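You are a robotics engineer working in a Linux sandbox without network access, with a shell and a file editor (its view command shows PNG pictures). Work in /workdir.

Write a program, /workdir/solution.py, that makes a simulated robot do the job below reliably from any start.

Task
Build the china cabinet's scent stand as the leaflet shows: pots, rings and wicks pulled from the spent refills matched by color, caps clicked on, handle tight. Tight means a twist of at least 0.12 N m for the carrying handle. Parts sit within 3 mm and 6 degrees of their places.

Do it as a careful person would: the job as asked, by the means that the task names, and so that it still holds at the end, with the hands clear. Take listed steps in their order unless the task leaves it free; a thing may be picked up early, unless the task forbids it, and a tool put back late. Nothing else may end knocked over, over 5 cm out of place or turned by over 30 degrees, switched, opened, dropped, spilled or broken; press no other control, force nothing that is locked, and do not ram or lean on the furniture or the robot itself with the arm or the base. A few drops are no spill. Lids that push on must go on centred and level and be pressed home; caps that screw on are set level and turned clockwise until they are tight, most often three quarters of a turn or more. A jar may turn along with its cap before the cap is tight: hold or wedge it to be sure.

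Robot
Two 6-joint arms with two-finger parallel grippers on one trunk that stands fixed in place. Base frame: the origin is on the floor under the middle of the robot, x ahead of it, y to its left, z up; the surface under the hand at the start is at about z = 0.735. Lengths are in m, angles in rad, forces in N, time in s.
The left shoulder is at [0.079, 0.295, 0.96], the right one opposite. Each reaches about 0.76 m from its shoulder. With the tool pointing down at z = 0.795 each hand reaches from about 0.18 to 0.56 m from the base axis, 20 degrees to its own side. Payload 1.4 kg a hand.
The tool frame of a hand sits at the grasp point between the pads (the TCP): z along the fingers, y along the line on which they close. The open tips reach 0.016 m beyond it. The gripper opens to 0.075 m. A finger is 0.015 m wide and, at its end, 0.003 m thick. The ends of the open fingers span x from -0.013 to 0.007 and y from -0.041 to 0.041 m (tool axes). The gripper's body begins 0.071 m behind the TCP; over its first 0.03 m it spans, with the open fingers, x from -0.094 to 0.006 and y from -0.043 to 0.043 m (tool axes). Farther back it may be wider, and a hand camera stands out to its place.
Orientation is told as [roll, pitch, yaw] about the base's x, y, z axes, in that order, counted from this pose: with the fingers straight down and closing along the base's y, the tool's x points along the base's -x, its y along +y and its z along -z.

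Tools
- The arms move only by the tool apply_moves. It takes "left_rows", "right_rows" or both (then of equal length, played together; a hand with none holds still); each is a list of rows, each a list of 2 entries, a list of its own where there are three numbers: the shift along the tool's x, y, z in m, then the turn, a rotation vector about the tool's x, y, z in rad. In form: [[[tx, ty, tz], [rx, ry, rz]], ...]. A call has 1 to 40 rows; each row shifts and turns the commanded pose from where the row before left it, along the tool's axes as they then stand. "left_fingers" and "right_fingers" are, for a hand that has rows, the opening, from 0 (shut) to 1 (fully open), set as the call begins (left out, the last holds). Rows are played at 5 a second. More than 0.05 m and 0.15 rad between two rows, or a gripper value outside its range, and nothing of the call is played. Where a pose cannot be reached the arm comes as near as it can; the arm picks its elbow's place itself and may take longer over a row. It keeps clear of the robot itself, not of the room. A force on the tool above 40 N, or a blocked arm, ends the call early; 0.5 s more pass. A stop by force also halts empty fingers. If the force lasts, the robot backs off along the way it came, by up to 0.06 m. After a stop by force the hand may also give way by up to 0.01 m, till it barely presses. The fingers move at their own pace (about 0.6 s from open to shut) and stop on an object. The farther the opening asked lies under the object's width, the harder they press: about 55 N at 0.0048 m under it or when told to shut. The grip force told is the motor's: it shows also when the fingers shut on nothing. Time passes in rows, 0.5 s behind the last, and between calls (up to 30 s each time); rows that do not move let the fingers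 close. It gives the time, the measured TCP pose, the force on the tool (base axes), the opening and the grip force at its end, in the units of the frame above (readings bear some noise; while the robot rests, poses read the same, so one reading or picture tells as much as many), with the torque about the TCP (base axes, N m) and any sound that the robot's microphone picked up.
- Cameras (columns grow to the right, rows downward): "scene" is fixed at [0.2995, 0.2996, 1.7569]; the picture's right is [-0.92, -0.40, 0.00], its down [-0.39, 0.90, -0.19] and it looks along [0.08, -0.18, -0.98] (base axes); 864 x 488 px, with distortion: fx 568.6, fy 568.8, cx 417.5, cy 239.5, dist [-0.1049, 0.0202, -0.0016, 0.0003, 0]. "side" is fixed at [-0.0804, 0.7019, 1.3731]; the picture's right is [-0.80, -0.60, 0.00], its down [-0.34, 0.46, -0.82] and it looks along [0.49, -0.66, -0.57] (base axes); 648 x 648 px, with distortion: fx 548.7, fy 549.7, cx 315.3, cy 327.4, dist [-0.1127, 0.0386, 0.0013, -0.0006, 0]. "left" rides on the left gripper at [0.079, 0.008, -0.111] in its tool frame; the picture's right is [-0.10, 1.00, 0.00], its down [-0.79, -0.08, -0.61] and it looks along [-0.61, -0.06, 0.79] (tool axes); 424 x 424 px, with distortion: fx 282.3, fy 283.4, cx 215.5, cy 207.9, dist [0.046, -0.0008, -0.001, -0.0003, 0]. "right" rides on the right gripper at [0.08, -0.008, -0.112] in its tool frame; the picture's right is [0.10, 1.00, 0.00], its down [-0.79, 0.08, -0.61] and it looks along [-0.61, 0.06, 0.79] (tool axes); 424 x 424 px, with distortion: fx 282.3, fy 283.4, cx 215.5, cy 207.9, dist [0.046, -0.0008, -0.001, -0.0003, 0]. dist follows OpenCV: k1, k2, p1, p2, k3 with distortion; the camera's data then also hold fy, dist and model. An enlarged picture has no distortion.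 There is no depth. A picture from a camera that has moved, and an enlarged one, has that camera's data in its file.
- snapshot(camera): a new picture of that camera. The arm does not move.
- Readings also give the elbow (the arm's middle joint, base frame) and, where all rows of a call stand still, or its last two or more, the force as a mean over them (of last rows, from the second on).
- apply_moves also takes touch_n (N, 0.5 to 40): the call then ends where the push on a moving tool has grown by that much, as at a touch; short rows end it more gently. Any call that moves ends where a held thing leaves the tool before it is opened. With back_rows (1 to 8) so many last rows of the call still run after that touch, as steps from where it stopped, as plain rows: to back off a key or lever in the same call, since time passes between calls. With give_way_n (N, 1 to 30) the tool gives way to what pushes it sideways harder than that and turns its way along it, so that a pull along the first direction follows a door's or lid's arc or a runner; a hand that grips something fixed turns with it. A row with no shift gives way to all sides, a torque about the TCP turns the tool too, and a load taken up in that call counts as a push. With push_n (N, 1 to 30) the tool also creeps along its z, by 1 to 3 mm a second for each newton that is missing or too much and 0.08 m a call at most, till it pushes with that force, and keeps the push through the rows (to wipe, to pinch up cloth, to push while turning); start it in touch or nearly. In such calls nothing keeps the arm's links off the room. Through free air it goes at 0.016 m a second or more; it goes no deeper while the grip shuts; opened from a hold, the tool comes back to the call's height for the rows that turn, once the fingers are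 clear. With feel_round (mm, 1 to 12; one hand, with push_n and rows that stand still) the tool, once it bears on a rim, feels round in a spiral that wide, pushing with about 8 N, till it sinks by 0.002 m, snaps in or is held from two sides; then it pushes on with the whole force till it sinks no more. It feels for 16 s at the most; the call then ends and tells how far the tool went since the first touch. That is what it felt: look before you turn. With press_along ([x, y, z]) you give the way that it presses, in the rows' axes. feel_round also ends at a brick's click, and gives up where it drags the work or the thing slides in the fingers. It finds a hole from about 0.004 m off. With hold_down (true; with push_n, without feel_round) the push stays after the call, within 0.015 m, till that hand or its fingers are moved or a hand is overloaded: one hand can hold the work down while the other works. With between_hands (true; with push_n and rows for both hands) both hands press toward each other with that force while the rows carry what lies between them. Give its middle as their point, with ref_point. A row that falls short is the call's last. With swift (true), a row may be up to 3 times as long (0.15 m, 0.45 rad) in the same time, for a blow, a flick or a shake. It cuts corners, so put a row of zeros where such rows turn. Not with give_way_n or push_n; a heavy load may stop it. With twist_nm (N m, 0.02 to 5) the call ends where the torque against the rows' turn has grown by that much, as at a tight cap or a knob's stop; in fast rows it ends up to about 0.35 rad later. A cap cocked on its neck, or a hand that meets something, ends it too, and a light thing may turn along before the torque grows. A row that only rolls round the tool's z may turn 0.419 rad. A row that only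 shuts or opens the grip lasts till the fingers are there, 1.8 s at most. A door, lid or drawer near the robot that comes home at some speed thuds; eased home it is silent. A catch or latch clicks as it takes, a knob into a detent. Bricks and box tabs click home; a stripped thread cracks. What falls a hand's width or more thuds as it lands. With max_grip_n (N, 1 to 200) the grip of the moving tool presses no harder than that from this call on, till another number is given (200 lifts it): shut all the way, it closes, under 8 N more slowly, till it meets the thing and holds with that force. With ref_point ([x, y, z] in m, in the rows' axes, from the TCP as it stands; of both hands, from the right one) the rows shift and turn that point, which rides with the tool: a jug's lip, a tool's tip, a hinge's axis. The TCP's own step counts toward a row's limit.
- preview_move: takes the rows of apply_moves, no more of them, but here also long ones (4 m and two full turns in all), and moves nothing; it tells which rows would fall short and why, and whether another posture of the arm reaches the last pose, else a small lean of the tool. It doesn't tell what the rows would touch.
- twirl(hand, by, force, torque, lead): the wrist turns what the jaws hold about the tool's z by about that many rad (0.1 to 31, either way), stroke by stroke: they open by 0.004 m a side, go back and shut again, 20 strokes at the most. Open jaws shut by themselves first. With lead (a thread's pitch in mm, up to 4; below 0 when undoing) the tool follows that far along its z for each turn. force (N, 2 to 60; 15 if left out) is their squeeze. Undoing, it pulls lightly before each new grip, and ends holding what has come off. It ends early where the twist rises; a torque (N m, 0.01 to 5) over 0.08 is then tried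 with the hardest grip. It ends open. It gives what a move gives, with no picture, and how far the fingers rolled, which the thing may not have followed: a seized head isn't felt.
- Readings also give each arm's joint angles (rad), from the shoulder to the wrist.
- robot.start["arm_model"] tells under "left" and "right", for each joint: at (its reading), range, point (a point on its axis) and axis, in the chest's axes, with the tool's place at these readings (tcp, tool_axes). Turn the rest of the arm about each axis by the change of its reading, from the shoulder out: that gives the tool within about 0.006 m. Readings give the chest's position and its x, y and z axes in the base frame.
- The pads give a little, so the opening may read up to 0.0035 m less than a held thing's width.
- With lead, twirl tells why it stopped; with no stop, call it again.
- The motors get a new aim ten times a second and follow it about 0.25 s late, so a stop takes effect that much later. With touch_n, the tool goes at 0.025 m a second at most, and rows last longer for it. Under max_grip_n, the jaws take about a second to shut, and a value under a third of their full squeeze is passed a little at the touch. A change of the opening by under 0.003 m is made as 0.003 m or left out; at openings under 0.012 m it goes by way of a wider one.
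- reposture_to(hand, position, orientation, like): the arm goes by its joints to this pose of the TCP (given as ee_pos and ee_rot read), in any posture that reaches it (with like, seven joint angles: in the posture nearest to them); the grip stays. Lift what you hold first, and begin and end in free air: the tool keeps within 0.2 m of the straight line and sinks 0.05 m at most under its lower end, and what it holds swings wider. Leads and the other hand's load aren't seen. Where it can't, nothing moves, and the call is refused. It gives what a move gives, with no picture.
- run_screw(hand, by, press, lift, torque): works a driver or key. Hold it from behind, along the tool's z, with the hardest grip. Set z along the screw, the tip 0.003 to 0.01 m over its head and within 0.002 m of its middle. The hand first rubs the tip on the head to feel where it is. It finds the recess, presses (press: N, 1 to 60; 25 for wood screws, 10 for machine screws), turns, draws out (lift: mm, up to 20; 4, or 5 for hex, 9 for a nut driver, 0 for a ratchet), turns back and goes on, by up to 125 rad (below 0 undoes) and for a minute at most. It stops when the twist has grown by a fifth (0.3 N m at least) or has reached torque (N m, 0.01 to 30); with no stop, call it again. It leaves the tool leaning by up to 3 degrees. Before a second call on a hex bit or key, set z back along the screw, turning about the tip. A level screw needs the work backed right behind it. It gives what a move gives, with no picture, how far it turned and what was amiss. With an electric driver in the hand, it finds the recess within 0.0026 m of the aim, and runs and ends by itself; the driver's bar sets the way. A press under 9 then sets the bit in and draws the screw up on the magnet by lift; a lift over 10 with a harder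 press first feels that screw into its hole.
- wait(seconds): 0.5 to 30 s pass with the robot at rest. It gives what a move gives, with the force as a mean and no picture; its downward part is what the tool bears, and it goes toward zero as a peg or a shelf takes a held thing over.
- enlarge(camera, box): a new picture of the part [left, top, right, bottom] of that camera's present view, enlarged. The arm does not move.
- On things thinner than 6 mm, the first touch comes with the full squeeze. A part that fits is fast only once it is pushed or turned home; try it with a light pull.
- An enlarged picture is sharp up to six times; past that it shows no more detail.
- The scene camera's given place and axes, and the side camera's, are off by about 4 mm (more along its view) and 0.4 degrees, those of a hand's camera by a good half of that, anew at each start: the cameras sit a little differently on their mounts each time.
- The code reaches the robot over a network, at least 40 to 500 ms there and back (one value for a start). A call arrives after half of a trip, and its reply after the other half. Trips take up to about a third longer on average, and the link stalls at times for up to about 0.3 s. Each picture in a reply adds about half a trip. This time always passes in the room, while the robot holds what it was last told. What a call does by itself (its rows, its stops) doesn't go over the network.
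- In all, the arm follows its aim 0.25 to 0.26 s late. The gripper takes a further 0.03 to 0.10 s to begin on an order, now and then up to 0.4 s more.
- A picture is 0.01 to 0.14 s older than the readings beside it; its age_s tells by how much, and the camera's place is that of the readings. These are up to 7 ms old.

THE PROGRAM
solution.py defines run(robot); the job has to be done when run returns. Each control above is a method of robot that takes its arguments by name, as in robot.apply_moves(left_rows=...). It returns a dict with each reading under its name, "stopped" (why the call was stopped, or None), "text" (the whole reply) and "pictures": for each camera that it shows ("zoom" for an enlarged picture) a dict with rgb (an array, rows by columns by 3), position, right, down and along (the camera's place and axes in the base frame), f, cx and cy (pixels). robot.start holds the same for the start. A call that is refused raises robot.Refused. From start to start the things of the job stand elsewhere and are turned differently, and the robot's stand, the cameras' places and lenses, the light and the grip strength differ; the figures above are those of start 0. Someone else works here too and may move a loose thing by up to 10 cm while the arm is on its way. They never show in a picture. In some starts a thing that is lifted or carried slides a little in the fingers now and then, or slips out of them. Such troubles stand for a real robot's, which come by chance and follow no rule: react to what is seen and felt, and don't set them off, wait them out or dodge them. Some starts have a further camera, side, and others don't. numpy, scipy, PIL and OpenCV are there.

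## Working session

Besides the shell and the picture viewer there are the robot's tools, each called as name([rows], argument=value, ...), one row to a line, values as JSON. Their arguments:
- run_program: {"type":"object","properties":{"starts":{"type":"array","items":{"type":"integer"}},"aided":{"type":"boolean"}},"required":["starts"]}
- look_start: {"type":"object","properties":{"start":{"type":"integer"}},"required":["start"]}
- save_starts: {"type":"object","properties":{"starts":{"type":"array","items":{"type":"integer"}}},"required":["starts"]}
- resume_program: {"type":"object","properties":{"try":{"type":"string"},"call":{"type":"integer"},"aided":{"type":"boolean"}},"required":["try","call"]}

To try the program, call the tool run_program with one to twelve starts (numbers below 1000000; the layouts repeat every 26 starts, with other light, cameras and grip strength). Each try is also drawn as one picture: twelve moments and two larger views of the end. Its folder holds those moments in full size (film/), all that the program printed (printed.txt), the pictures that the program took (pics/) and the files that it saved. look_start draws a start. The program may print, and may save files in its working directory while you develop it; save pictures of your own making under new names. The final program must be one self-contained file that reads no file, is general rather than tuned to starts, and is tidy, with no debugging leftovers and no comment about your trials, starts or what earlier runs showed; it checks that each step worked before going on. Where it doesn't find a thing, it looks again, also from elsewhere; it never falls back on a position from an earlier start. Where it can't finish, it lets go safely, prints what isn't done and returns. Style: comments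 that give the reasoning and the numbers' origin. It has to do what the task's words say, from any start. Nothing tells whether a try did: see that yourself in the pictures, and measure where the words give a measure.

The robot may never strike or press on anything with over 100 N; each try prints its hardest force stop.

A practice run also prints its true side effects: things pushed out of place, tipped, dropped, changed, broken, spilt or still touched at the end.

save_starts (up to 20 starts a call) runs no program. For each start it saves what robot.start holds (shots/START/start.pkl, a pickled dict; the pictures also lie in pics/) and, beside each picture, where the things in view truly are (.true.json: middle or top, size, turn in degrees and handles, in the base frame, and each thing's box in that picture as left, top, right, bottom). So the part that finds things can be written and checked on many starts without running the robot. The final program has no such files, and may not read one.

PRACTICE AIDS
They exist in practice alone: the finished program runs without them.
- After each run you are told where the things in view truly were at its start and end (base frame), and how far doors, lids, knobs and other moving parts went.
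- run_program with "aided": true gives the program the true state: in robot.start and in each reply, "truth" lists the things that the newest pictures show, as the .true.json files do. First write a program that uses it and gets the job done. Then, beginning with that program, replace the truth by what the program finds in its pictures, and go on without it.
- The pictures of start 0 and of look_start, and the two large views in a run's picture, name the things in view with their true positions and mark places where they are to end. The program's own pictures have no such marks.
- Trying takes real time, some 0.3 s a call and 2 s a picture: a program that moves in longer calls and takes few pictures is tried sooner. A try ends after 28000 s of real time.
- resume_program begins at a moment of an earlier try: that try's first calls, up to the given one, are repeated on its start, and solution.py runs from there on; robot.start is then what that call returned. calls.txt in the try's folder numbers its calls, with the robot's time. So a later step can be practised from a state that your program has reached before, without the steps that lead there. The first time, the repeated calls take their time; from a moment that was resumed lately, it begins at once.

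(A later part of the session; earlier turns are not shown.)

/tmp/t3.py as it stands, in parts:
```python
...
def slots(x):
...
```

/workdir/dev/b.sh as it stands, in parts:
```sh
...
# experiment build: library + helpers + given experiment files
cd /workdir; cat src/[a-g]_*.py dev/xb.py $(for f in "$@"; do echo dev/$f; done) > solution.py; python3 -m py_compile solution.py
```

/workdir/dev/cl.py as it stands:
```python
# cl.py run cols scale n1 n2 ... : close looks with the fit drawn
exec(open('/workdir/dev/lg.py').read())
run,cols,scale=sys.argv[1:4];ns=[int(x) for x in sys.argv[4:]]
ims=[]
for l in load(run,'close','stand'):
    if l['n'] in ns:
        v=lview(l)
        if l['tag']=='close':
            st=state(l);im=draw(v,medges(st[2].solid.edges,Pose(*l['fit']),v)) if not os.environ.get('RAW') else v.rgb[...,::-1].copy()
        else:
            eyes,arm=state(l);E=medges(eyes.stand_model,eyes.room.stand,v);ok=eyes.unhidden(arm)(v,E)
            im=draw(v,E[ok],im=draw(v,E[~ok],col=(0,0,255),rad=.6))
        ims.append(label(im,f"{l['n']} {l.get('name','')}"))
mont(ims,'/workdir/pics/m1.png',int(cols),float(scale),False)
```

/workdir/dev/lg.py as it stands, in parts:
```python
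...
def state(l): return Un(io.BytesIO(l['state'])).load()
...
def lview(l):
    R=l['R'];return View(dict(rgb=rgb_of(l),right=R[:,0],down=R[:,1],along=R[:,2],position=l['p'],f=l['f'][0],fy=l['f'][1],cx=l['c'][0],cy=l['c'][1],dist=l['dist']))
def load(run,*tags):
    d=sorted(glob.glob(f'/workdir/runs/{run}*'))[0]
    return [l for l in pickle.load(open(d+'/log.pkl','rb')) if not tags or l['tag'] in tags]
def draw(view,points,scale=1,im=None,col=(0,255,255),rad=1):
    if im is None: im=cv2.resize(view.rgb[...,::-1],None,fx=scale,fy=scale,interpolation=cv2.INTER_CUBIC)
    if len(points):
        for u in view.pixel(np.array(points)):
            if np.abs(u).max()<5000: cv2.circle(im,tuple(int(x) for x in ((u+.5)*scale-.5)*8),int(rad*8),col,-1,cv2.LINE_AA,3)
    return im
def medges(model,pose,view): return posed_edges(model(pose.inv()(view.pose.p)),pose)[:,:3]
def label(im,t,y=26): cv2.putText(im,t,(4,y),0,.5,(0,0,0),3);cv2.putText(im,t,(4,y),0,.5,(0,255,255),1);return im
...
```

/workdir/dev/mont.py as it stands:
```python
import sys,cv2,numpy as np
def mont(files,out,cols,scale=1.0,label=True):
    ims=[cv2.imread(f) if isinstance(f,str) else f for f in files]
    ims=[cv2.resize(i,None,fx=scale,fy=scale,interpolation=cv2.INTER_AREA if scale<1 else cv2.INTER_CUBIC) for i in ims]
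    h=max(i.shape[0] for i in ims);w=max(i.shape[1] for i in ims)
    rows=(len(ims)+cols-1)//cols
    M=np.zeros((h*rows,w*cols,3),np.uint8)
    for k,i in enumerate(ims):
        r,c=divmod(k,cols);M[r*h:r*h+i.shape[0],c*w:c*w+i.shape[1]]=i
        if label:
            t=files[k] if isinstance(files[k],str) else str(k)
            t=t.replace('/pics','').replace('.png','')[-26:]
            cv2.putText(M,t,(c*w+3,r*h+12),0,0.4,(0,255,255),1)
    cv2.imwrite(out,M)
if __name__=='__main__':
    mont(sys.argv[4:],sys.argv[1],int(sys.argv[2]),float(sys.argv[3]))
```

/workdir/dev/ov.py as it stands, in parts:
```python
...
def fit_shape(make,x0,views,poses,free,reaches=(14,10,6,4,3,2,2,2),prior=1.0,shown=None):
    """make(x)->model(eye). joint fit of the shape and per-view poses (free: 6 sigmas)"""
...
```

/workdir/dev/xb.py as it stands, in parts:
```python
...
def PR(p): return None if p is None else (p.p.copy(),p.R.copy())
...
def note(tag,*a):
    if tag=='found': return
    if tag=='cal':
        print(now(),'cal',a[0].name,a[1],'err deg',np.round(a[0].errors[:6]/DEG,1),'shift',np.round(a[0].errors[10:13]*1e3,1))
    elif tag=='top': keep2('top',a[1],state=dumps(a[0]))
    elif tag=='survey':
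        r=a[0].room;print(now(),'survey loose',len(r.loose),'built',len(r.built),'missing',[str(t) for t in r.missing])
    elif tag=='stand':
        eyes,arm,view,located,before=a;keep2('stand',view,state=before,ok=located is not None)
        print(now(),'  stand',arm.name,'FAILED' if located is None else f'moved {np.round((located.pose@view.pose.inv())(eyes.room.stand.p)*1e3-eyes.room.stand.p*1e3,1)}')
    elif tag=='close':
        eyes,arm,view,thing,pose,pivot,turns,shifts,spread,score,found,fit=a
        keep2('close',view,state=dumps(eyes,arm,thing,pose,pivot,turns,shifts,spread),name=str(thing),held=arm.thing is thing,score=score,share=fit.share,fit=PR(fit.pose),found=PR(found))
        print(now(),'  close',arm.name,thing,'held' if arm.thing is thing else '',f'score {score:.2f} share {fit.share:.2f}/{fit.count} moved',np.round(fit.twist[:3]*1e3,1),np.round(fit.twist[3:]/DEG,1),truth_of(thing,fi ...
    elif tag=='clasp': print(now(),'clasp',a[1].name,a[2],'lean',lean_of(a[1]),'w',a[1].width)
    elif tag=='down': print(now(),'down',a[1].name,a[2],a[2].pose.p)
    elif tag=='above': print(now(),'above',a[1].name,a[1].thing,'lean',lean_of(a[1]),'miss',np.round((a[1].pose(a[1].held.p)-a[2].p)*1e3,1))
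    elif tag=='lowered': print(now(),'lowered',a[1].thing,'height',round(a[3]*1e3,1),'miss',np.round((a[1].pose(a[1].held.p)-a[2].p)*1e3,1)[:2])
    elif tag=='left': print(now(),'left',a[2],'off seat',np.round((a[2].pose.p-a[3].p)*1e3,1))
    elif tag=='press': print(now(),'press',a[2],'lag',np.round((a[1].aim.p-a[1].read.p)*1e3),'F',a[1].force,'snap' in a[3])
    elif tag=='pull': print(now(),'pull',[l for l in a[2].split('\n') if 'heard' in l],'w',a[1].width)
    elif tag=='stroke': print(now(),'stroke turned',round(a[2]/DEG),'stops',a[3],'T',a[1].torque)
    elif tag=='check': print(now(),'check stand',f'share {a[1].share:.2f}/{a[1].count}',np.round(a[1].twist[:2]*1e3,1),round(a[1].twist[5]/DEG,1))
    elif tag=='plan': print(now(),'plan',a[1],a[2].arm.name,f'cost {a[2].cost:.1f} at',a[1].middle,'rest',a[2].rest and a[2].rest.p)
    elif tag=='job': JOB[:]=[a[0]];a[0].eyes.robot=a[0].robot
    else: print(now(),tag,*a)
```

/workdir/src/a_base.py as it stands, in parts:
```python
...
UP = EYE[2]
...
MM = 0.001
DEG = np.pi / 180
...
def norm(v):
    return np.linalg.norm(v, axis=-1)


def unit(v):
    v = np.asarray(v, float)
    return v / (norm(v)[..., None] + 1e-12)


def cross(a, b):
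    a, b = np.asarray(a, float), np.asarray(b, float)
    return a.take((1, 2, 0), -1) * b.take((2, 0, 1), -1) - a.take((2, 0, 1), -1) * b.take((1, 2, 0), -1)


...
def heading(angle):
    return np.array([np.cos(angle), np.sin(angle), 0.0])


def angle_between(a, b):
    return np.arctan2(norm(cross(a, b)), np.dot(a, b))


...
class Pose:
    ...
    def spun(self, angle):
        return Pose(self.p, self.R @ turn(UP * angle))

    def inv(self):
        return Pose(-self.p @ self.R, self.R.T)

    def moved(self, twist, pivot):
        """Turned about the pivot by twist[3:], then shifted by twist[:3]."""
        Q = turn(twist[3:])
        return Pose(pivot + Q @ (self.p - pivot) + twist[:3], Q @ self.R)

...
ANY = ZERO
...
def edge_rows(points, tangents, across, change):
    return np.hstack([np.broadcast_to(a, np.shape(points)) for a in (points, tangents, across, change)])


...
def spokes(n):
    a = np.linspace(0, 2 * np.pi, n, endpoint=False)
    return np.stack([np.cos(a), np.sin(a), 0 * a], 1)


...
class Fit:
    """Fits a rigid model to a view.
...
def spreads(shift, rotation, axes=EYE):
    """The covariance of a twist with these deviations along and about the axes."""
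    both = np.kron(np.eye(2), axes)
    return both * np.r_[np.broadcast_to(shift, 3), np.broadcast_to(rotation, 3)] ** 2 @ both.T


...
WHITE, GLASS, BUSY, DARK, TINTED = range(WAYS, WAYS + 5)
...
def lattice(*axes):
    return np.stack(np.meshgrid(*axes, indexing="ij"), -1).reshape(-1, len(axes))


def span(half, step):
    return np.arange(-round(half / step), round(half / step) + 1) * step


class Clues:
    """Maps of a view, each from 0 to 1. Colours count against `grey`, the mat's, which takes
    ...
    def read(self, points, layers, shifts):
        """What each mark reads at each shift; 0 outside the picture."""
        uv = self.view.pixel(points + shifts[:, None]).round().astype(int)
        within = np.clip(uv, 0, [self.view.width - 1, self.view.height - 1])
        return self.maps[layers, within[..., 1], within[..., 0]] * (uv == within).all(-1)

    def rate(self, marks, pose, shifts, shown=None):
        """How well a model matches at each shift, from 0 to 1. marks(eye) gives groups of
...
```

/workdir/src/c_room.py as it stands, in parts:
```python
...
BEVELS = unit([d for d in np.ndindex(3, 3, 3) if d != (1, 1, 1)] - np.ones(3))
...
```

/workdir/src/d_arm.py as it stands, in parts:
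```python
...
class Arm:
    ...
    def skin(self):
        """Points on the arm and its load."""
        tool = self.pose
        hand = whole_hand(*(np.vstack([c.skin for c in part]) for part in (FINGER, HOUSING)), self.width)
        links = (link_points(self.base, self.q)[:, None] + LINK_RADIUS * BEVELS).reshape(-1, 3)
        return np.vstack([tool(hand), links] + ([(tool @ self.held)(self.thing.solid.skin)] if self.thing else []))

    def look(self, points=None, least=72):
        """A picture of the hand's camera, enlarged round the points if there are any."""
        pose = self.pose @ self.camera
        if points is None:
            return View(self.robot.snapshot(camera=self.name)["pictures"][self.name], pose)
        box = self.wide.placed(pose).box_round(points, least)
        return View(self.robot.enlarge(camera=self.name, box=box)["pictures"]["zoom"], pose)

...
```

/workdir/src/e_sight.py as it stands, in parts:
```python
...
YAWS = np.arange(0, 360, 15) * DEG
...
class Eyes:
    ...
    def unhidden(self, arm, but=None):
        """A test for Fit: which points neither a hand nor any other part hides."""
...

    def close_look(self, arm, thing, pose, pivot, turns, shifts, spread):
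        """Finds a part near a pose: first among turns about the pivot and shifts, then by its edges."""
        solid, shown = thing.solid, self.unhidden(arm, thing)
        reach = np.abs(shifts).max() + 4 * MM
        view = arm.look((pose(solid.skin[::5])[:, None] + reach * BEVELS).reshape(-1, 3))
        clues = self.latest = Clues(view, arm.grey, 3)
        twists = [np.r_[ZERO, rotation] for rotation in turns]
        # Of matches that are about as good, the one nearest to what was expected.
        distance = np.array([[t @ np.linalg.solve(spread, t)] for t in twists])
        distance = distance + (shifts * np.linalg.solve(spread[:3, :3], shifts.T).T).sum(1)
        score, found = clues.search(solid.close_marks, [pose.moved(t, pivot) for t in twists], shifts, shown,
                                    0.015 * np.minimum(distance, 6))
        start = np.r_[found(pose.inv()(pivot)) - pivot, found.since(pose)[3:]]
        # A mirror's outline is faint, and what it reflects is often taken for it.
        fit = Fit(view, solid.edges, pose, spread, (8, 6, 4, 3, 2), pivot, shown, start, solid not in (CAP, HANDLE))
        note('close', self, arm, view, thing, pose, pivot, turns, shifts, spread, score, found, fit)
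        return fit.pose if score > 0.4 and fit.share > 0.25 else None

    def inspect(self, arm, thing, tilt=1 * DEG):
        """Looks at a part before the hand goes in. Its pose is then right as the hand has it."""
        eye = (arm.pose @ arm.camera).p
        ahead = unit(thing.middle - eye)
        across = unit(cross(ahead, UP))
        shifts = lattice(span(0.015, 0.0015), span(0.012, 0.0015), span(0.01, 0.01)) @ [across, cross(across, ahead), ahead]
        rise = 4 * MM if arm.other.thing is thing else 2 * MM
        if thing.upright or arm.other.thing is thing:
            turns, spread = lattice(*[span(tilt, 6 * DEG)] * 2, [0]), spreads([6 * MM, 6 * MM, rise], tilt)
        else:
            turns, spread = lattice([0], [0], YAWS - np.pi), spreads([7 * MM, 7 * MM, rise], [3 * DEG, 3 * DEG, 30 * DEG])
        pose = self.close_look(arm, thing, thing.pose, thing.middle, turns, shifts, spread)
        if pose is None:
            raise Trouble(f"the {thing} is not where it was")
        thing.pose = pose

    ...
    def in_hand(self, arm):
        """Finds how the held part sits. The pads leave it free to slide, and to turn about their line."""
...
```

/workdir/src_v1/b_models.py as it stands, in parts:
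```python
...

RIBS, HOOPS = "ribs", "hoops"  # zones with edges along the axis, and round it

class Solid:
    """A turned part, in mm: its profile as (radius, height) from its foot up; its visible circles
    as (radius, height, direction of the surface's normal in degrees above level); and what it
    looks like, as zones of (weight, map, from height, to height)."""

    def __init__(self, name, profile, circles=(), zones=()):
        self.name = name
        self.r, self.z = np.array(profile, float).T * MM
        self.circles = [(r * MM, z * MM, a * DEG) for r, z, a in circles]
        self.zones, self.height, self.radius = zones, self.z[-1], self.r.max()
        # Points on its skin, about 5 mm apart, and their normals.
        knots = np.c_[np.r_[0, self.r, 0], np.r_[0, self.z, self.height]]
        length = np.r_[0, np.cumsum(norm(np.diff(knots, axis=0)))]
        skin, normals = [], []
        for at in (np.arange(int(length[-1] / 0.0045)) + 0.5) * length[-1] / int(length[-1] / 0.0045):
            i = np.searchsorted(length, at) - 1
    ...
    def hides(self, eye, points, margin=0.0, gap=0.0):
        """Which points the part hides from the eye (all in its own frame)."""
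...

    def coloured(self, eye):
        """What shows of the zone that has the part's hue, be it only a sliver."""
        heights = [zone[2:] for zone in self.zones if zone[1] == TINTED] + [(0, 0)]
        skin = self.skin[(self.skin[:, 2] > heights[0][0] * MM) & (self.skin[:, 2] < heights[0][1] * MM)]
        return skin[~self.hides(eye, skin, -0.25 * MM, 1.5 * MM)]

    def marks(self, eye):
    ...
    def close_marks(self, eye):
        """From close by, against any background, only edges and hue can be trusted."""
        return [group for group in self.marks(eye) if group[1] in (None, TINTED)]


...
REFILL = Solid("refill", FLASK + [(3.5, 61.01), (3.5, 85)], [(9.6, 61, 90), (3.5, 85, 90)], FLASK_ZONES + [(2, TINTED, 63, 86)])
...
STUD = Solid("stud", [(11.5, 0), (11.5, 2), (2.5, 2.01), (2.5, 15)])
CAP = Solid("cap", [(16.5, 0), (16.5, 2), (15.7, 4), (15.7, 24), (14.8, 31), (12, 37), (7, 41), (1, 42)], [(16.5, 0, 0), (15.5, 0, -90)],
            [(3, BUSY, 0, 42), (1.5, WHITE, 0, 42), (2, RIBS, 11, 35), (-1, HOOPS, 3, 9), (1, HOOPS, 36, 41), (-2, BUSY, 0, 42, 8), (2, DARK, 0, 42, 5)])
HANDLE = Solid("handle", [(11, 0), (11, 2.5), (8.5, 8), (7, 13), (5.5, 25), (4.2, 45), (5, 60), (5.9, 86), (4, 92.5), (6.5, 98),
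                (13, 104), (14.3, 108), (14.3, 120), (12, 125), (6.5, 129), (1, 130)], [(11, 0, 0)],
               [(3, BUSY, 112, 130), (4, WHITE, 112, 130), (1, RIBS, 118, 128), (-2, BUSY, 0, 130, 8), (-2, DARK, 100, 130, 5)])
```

View /workdir/pics/m1.png

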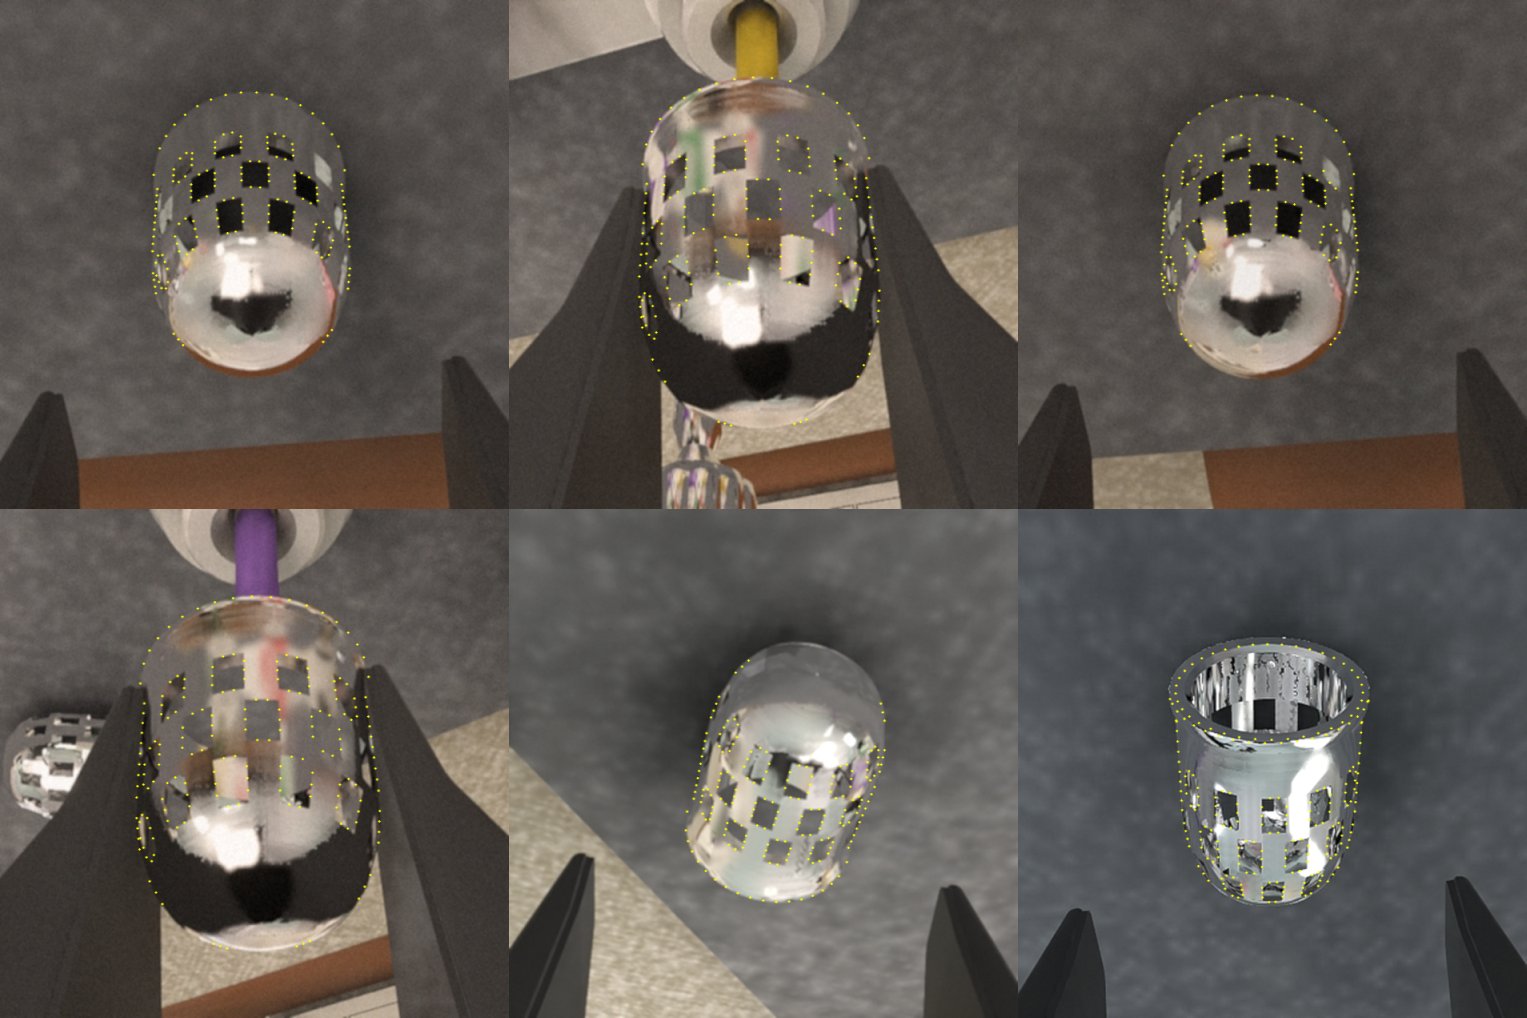

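```bash
cd /workdir && python3 - <<'EOF'
import re
p='src/b_models.py';s=open(p).read()
s=s.replace('''    looks like, as zones of (weight, map, from height, to height)."""

    def __init__(self, name, profile, circles=(), zones=()):
        self.name = name
''','''    looks like, as zones of (weight, map, from height, to height). `slots` are edges in its wall."""

    def __init__(self, name, profile, circles=(), zones=(), slots=np.zeros((0, 12))):
        self.name, self.slots = name, slots
''')
s=s.replace('''    def coloured(self, eye):''','''    def close_edges(self, eye):
        """From close by there are also the slots, and the outline where it runs round the axis."""
        e, out = spokes(48), []
        slopes = unit(np.c_[np.diff(self.z), -np.diff(self.r)])
        for r, z, below, above in zip(self.r[1:], self.z[1:], slopes, slopes[1:]):
            sight = eye - r * e - z * UP
            sight = np.c_[(sight * e).sum(1), sight[:, 2]]
            if below[1] < above[1] < 0.9:
                out.append(edge_rows(r * e + z * UP, cross(UP, e), e, ANY)[(sight @ below) * (sight @ above) < 0])
        edges = np.vstack(out + [np.zeros((0, 12))])
        facing = (unit(eye - self.slots[:, :3]) * cross(self.slots[:, 3:6], self.slots[:, 6:9])).sum(1) > 0.25
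        return np.vstack([self.edges(eye), edges[~self.hides(eye, edges[:, :3], -0.25 * MM, 1.5 * MM)], self.slots[facing]])

    def coloured(self, eye):''')
s=s.replace('''        return [group for group in self.marks(eye) if group[1] in (None, TINTED)]
''','''        return [(3, None, self.close_edges(eye))] + [group for group in self.marks(eye) if group[1] == TINTED]


def cap_slots():
    """Three staggered rows of 12, each half as wide as their pitch; (radius, height) of both ends in mm."""
    out = []
    for row, (low, high) in enumerate((((15.75, 10.65), (15.75, 17.55)), ((15.75, 19.6), (15.55, 26.5)), ((15.3, 28.55), (13.45, 34.5)))):
        for first in (np.arange(12) + row / 2) * SLOT_PITCH:
            corners = np.array([r * heading(first + share * SLOT_PITCH) + z * UP
                                for (r, z), share in ((low, 0), (low, 0.5), (high, 0.5), (high, 0))]) * MM
            normal = unit(cross(corners[1] - corners[0], corners[3] - corners[0]))
            for a, b in zip(corners, np.roll(corners, -1, 0)):
                out.append(edge_rows(a + np.outer((0.3, 0.7), b - a), unit(b - a), cross(normal, unit(b - a)), ANY))
    return np.vstack(out)
''')
s=s.replace('''RIBS, HOOPS = "ribs", "hoops"''','''SLOT_PITCH = 30 * DEG
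RIBS, HOOPS = "ribs", "hoops"''')
s=s.replace('''(15.7, 24), (14.8, 31), (12, 37), (7, 41), (1, 42)], [(16.5, 0, 0), (15.5, 0, -90)],''','''(15.7, 24), (15.3, 28.5), (13.45, 34.5), (10.5, 38.5), (6, 41.1), (1, 42)],
            [(16.5, 0, 0), (13.3, 0, -90)],''')
s=s.replace("(-2, BUSY, 0, 42, 8), (2, DARK, 0, 42, 5)])","(-2, BUSY, 0, 42, 8), (2, DARK, 0, 42, 5)],\n            cap_slots())")
open(p,'w').write(s)
p='src/e_sight.py';s=open(p).read()
a=s.index("    def close_look(");b=s.index("    def inspect(")
s=s[:a]+'''    def close_look(self, arm, thing, pose, pivot, turns, shifts, spread):
        """Finds a part near a pose: first among turns about the pivot and shifts, then by its edges."""
        solid, shown = thing.solid, self.unhidden(arm, thing)
        reach = np.abs(shifts).max() + 4 * MM
        view = arm.look((pose(solid.skin[::5])[:, None] + reach * BEVELS).reshape(-1, 3))
        clues = self.latest = Clues(view, arm.grey, 3)
        twists, spins = np.c_[0 * turns, turns], [0]
        if solid is CAP:  # its slots are the best that a mirror has to show, but their spin is not known
            spins, about = np.arange(6) * SLOT_PITCH / 6, np.r_[cross(pose.z, pivot - pose.p), pose.z]
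            spread = spread + np.outer(about, about) * (5 * DEG) ** 2
        # Of matches that are about as good, the one nearest to what was expected.
        inverse_spread = np.linalg.inv(spread)
        distance = ((twists @ inverse_spread) * twists).sum(1)[:, None] + ((shifts @ inverse_spread[:3, :3]) * shifts).sum(1)
        guesses = []
        for spin, (twist, handicap) in product(spins, zip(twists, 0.015 * np.minimum(distance, 6))):
            scores = clues.rate(solid.close_marks, pose.spun(spin).moved(twist, pivot), shifts, shown)
            k = (scores - handicap).argmax()
            guesses.append((scores[k] - handicap[k], spin, np.r_[shifts[k], twist[3:]]))
        guesses = sorted(guesses, key=lambda guess: -guess[0])[:3 * len(spins)]
        # A mirror's outline is faint, and what it reflects is often taken for it: the handle's size tells no distance.
        fits = [Fit(view, solid.close_edges, pose.spun(spin), spread, (8, 6, 4, 3, 2), pivot, shown, start, solid is not HANDLE)
                for _, spin, start in guesses]
        fit = max(fits, key=lambda fit: fit.share - 0.01 * fit.twist @ inverse_spread @ fit.twist)
        note('close', self, arm, view, thing, pose, pivot, turns, shifts, spread, guesses[0][0], fits, fit)
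        return fit.pose if guesses[0][0] > 0.35 and fit.share > (0.5 if solid is CAP else 0.25) else None

'''+s[b:]
s=s.replace("turns, spread = lattice([0], [0], YAWS - np.pi), spreads([7 * MM, 7 * MM, rise], [3 * DEG, 3 * DEG, 30 * DEG])",
 "turns, spread = lattice([0], [0], span(24 * DEG, 8 * DEG)), spreads([6 * MM, 6 * MM, rise], np.array([3, 3, 12]) * DEG)")
open(p,'w').write(s)
p='dev/xb.py';s=open(p).read()
s=s.replace(",fit=PR(fit.pose),found=PR(found))",",fit=PR(fit.pose))")
open(p,'w').write(s)
p='dev/cl.py';s=open(p).read()
s=s.replace("solid.edges","solid.close_edges")
open(p,'w').write(s)
EOF
cat > dev/rc.py <<'EOF'
# rc.py run name [n...] : replays the logged close looks with the present code
exec(open('/workdir/dev/lg.py').read())
import time
KIND={'pot':'pot','refill':'wick','empty refill':'refill','wick':'wick','cap':'cap','handle':'handle'}
OUT=[]
def note(tag,*a): OUT[:]=a
ims=[]
run,name=sys.argv[1:3];ns=[int(x) for x in sys.argv[3:]]
for l in load(run,'close'):
    if not l['name'].endswith(name) or ns and l['n'] not in ns: continue
    eyes,arm,thing,pose,pivot,turns,shifts,spread=state(l);v=lview(l);arm.look=lambda *a:v
    if os.environ.get('HELD') and int(os.environ['HELD'])!=l['held']: continue
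    t0=time.time();ok=True
    if l['held']: ok=eyes.in_hand(arm)
    else:
        if thing.solid is CAP and not thing.upright and os.environ.get('FIXYAW'): pass
        try: eyes.inspect(arm,thing,*([np.sqrt(spread[3,3])] if thing.upright and thing.solid is not CAP else []))
        except Trouble: ok=False
    score,fits,fit=OUT[-3:];P=fit.pose
    c=P(UP*(0.045 if thing.solid is REFILL else thing.solid.height/2));T=[t for t in l['truth'] or [] if KIND[thing.solid.name] in t['name']]
    t=min(T,key=lambda t:norm(t['centre']-c)) if T else dict(centre=c,tilt=-1,yaw=0)
    far=[f.share for f in fits if norm(f.pose.p-P.p)>2.5*MM or angle_between(f.pose.z,P.z)>6*DEG]
    print(l['n'],'H' if l['held'] else ' ','ok' if ok else 'NO',f"{time.time()-t0:.1f}s sc {score:.2f} sh {fit.share:.2f}/{fit.count} other {max(far,default=0):.2f} old {l['share']:.2f} mv",(fit.twist[:3]*1e3).round(1),'e-t',((c-t['centre'])*1e3).round(1),f"tilt {np.arccos(np.clip(P.z[2],-1,1))/DEG:.1f}/{t['tilt']} yaw {np.arctan2(pose.z[1],pose.z[0])/DEG:.0f}>{np.arctan2(P.z[1],P.z[0])/DEG:.0f}/{t['yaw']}",flush=True)
    ims.append(label(draw(v,medges(thing.solid.close_edges,P,v),rad=.9),f"{l['n']} {fit.share:.2f}"))
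pickle.dump(ims,open('/tmp/ims.pkl','wb'))
mont(ims[:12],'/workdir/pics/m1.png',4,.85,False)
EOF
export OMP_NUM_THREADS=1 OPENBLAS_NUM_THREADS=1; (python3 dev/rc.py 026_start54 cap 409 427 429 447 468 481 494 504 529 549 551 557 576 593 612 > /tmp/a.txt 2>&1 &  python3 dev/rc.py 026_start74 cap 424 431 457 466 489 507 511 520 549 578 > /tmp/b.txt 2>&1; wait); cat /tmp/a.txt /tmp/b.txt
```

```text
409   ok 3.2s sc 0.79 sh 0.70/211 other 0.69 old 0.43 mv [-2.  -1.1 -0.5] e-t [-5.9 -1.5  0. ] tilt 92.1/90 yaw -90>-96/175.0
427   ok 2.3s sc 0.83 sh 0.87/127 other 0.71 old 0.28 mv [-2.  -0.7 -2.1] e-t [-7.2 -0.9 -1.6] tilt 89.8/90 yaw 90>91/2.0
429   NO 3.3s sc 0.63 sh 0.49/211 other 0.42 old 0.29 mv [ 1.4 -2.6 -3.2] e-t [-5.9 -5.8 -1.9] tilt 87.7/90 yaw -89>-89/2.0
447   ok 3.3s sc 0.86 sh 0.73/211 other 0.71 old 0.55 mv [-1.7 -1.3 -0.6] e-t [-6.  -0.4 -0.1] tilt 92.1/90 yaw -90>-89/-178.0
468   ok 2.2s sc 0.86 sh 0.87/130 other 0.73 old 0.42 mv [-2.9 -0.8 -3.2] e-t [-6.1  0.1 -2.7] tilt 89.8/90 yaw 90>90/2.0
481 H ok 1.5s sc 0.75 sh 0.79/96 other 0.51 old 0.58 mv [-1.6 -5.   5.4] e-t [-6.3 -2.5 -1.8] tilt 3.8/4 yaw 88>-106/88.0
494   ok 0.6s sc 0.92 sh 0.80/186 other 0.00 old 0.77 mv [-1.4 -4.6 -1.2] e-t [-4.7 -3.  -1.2] tilt 0.6/0 yaw 0>-52/90.0
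504 H ok 2.3s sc 0.87 sh 0.83/150 other 0.00 old 0.84 mv [ 1.3 -0.7  0.4] e-t [-5.  -1.3 -0.1] tilt 0.5/1 yaw 167>-135/78.0
529   ok 2.8s sc 0.84 sh 0.86/196 other 0.67 old 0.75 mv [-2.9 -2.8 -0.7] e-t [-5.6 -1.8 -0.2] tilt 90.9/90 yaw -105>-105/171.0
549   ok 2.2s sc 0.90 sh 0.91/128 other 0.75 old 0.37 mv [-0.6  1.2 -1.5] e-t [-4.4  0.  -1. ] tilt 90.2/90 yaw 120>119/30.0
551   ok 3.0s sc 0.67 sh 0.54/209 other 0.46 old 0.78 mv [-0.4 -2.3 -2.7] e-t [-3.1 -6.5 -1.3] tilt 87.6/90 yaw -62>-61/30.0
557   ok 2.7s sc 0.77 sh 0.83/196 other 0.55 old 0.64 mv [ 1.7 -0.9 -2.2] e-t [-5.2  0.2 -0. ] tilt 90.8/90 yaw 120>119/30.0
576   ok 2.3s sc 0.91 sh 0.84/127 other 0.73 old 0.50 mv [ 0.1  0.2 -1.3] e-t [-4.7 -0.9 -0.8] tilt 90.2/90 yaw 120>120/32.0
593   ok 2.2s sc 0.90 sh 0.83/127 other 0.73 old 0.51 mv [ 0.2  0.2 -1.2] e-t [-4.6 -0.9 -0.7] tilt 90.3/90 yaw 120>120/32.0
612 H NO 1.8s sc 0.70 sh 0.47/85 other 0.43 old 0.52 mv [ 0.2  1.2 -1.6] e-t [-4.   1.6  1.5] tilt 6.5/37 yaw -111>-102/92.0
424   ok 0.8s sc 0.88 sh 0.64/196 other 0.00 old 0.63 mv [-2.1 -0.2 -2.1] e-t [-6.1 -7.2 -2.1] tilt 0.6/0 yaw 0>-35/0.0
431 H ok 2.5s sc 0.85 sh 0.85/155 other 0.00 old 0.71 mv [ 0.4 -0.1  0.5] e-t [-6.5 -6.4  0.3] tilt 0.7/1 yaw 94>0/-11.0
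457   ok 0.7s sc 0.86 sh 0.69/195 other 0.00 old 0.60 mv [-2.1 -1.6 -1.5] e-t [-5.4 -6.8 -1.5] tilt 0.4/0 yaw 0>-53/0.0
466 H ok 2.5s sc 0.82 sh 0.84/155 other 0.00 old 0.77 mv [ 0.5 -0.1  2. ] e-t [-6.1 -6.5  0.5] tilt 0.0/0 yaw 155>-108/-24.0
489   ok 3.0s sc 0.78 sh 0.81/189 other 0.68 old 0.56 mv [-5.3 -1.4  0.1] e-t [-7.4 -7.8  0.6] tilt 90.5/90 yaw -120>-126/145.0
507   ok 2.3s sc 0.83 sh 0.77/115 other 0.57 old 0.51 mv [-1.  -2.9  1.3] e-t [-3.9 -8.3  1.8] tilt 89.6/90 yaw 150>151/62.0
511   ok 1.9s sc 0.67 sh 0.61/97 other 0.57 old 0.56 mv [-2.4  2.6 -3.7] e-t [-3.4 -7.5 -0.9] tilt 68.8/90 yaw 148>150/62.0
520 H NO 1.5s sc 0.63 sh 0.47/109 other 0.49 old 0.59 mv [-3.7 -7.9 -3. ] e-t [ -5.6  -7.2 -19.1] tilt 1.5/23 yaw -160>179/78.0
549 H ok 1.6s sc 0.70 sh 0.55/88 other 0.47 old 0.56 mv [1.1 2.1 2.8] e-t [ -6.1  -8.5 -17.8] tilt 5.1/7 yaw 135>-124/80.0
578 H ok 1.4s sc 0.72 sh 0.57/102 other 0.49 old 0.59 mv [-2.6 -5.2  2.4] e-t [ -8.4 -11.4 -13.2] tilt 1.8/14 yaw 153>-160/81.0
```

```bash
cd /workdir && cat > /tmp/t4.py <<'EOF'
exec(open('/workdir/dev/lg.py').read())
exec(open('/workdir/dev/ov.py').read().split("def medges")[1].split("\n",1)[1])
OUT=[]
def note(tag,*a): OUT[:]=a
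views=[];poses=[]
for run,ns in (('026_start74',(424,457,431,466,489,507)),('026_start54',(494,504,409,447,529,427,549,557))):
  for l in load(run,'close'):
    if l['n'] in ns:
        eyes,arm,thing,*_=state(l);v=lview(l);arm.look=lambda *a:v
        eyes.in_hand(arm) if l['held'] else eyes.inspect(arm,thing)
        views.append(v);poses.append(OUT[-1].pose)
pickle.dump([(v,P.p,P.R) for v,P in zip(views,poses)],open('/tmp/capv.pkl','wb'))
def make(x):
    S=Solid('c',[(x[0],x[8]),(x[0],2),(x[1],4),(x[2],24),(x[3],28.5),(x[4],34.5),(x[5],38.5),(6,x[6]),(1,x[7])],[(x[0],x[8],0),(x[0],x[8],-90),(x[9],x[8],-90)],slots=CAP.slots)
    return S.close_edges
x0=[16.5,15.7,15.7,15.3,13.45,10.5,41.1,42,0,13.3]
x,tw,res=fit_shape(make,x0,views,poses,[3*MM]*3+[3*DEG]*3,(6,5,4,3,2,2),prior=.7)
print(x.round(2),res)
mont([draw(v,medges(make(x),P.moved(t,P.p),v),1.5,rad=.9)[100:520,100:530] for v,P,t in [list(zip(views,poses,tw))[i] for i in (0,4,5,6,7,9)]],'/workdir/pics/m1.png',3,1.1,False)
EOF
OMP_NUM_THREADS=1 python3 /tmp/t4.py
```

```text
[16.37 15.66 15.54 15.13 13.41 10.03 41.2  42.   -0.28 13.86] [0.76 0.87 0.8  0.82 0.87 0.81 0.87 0.89 0.84 0.91 0.87 0.87 0.91 0.88]
```

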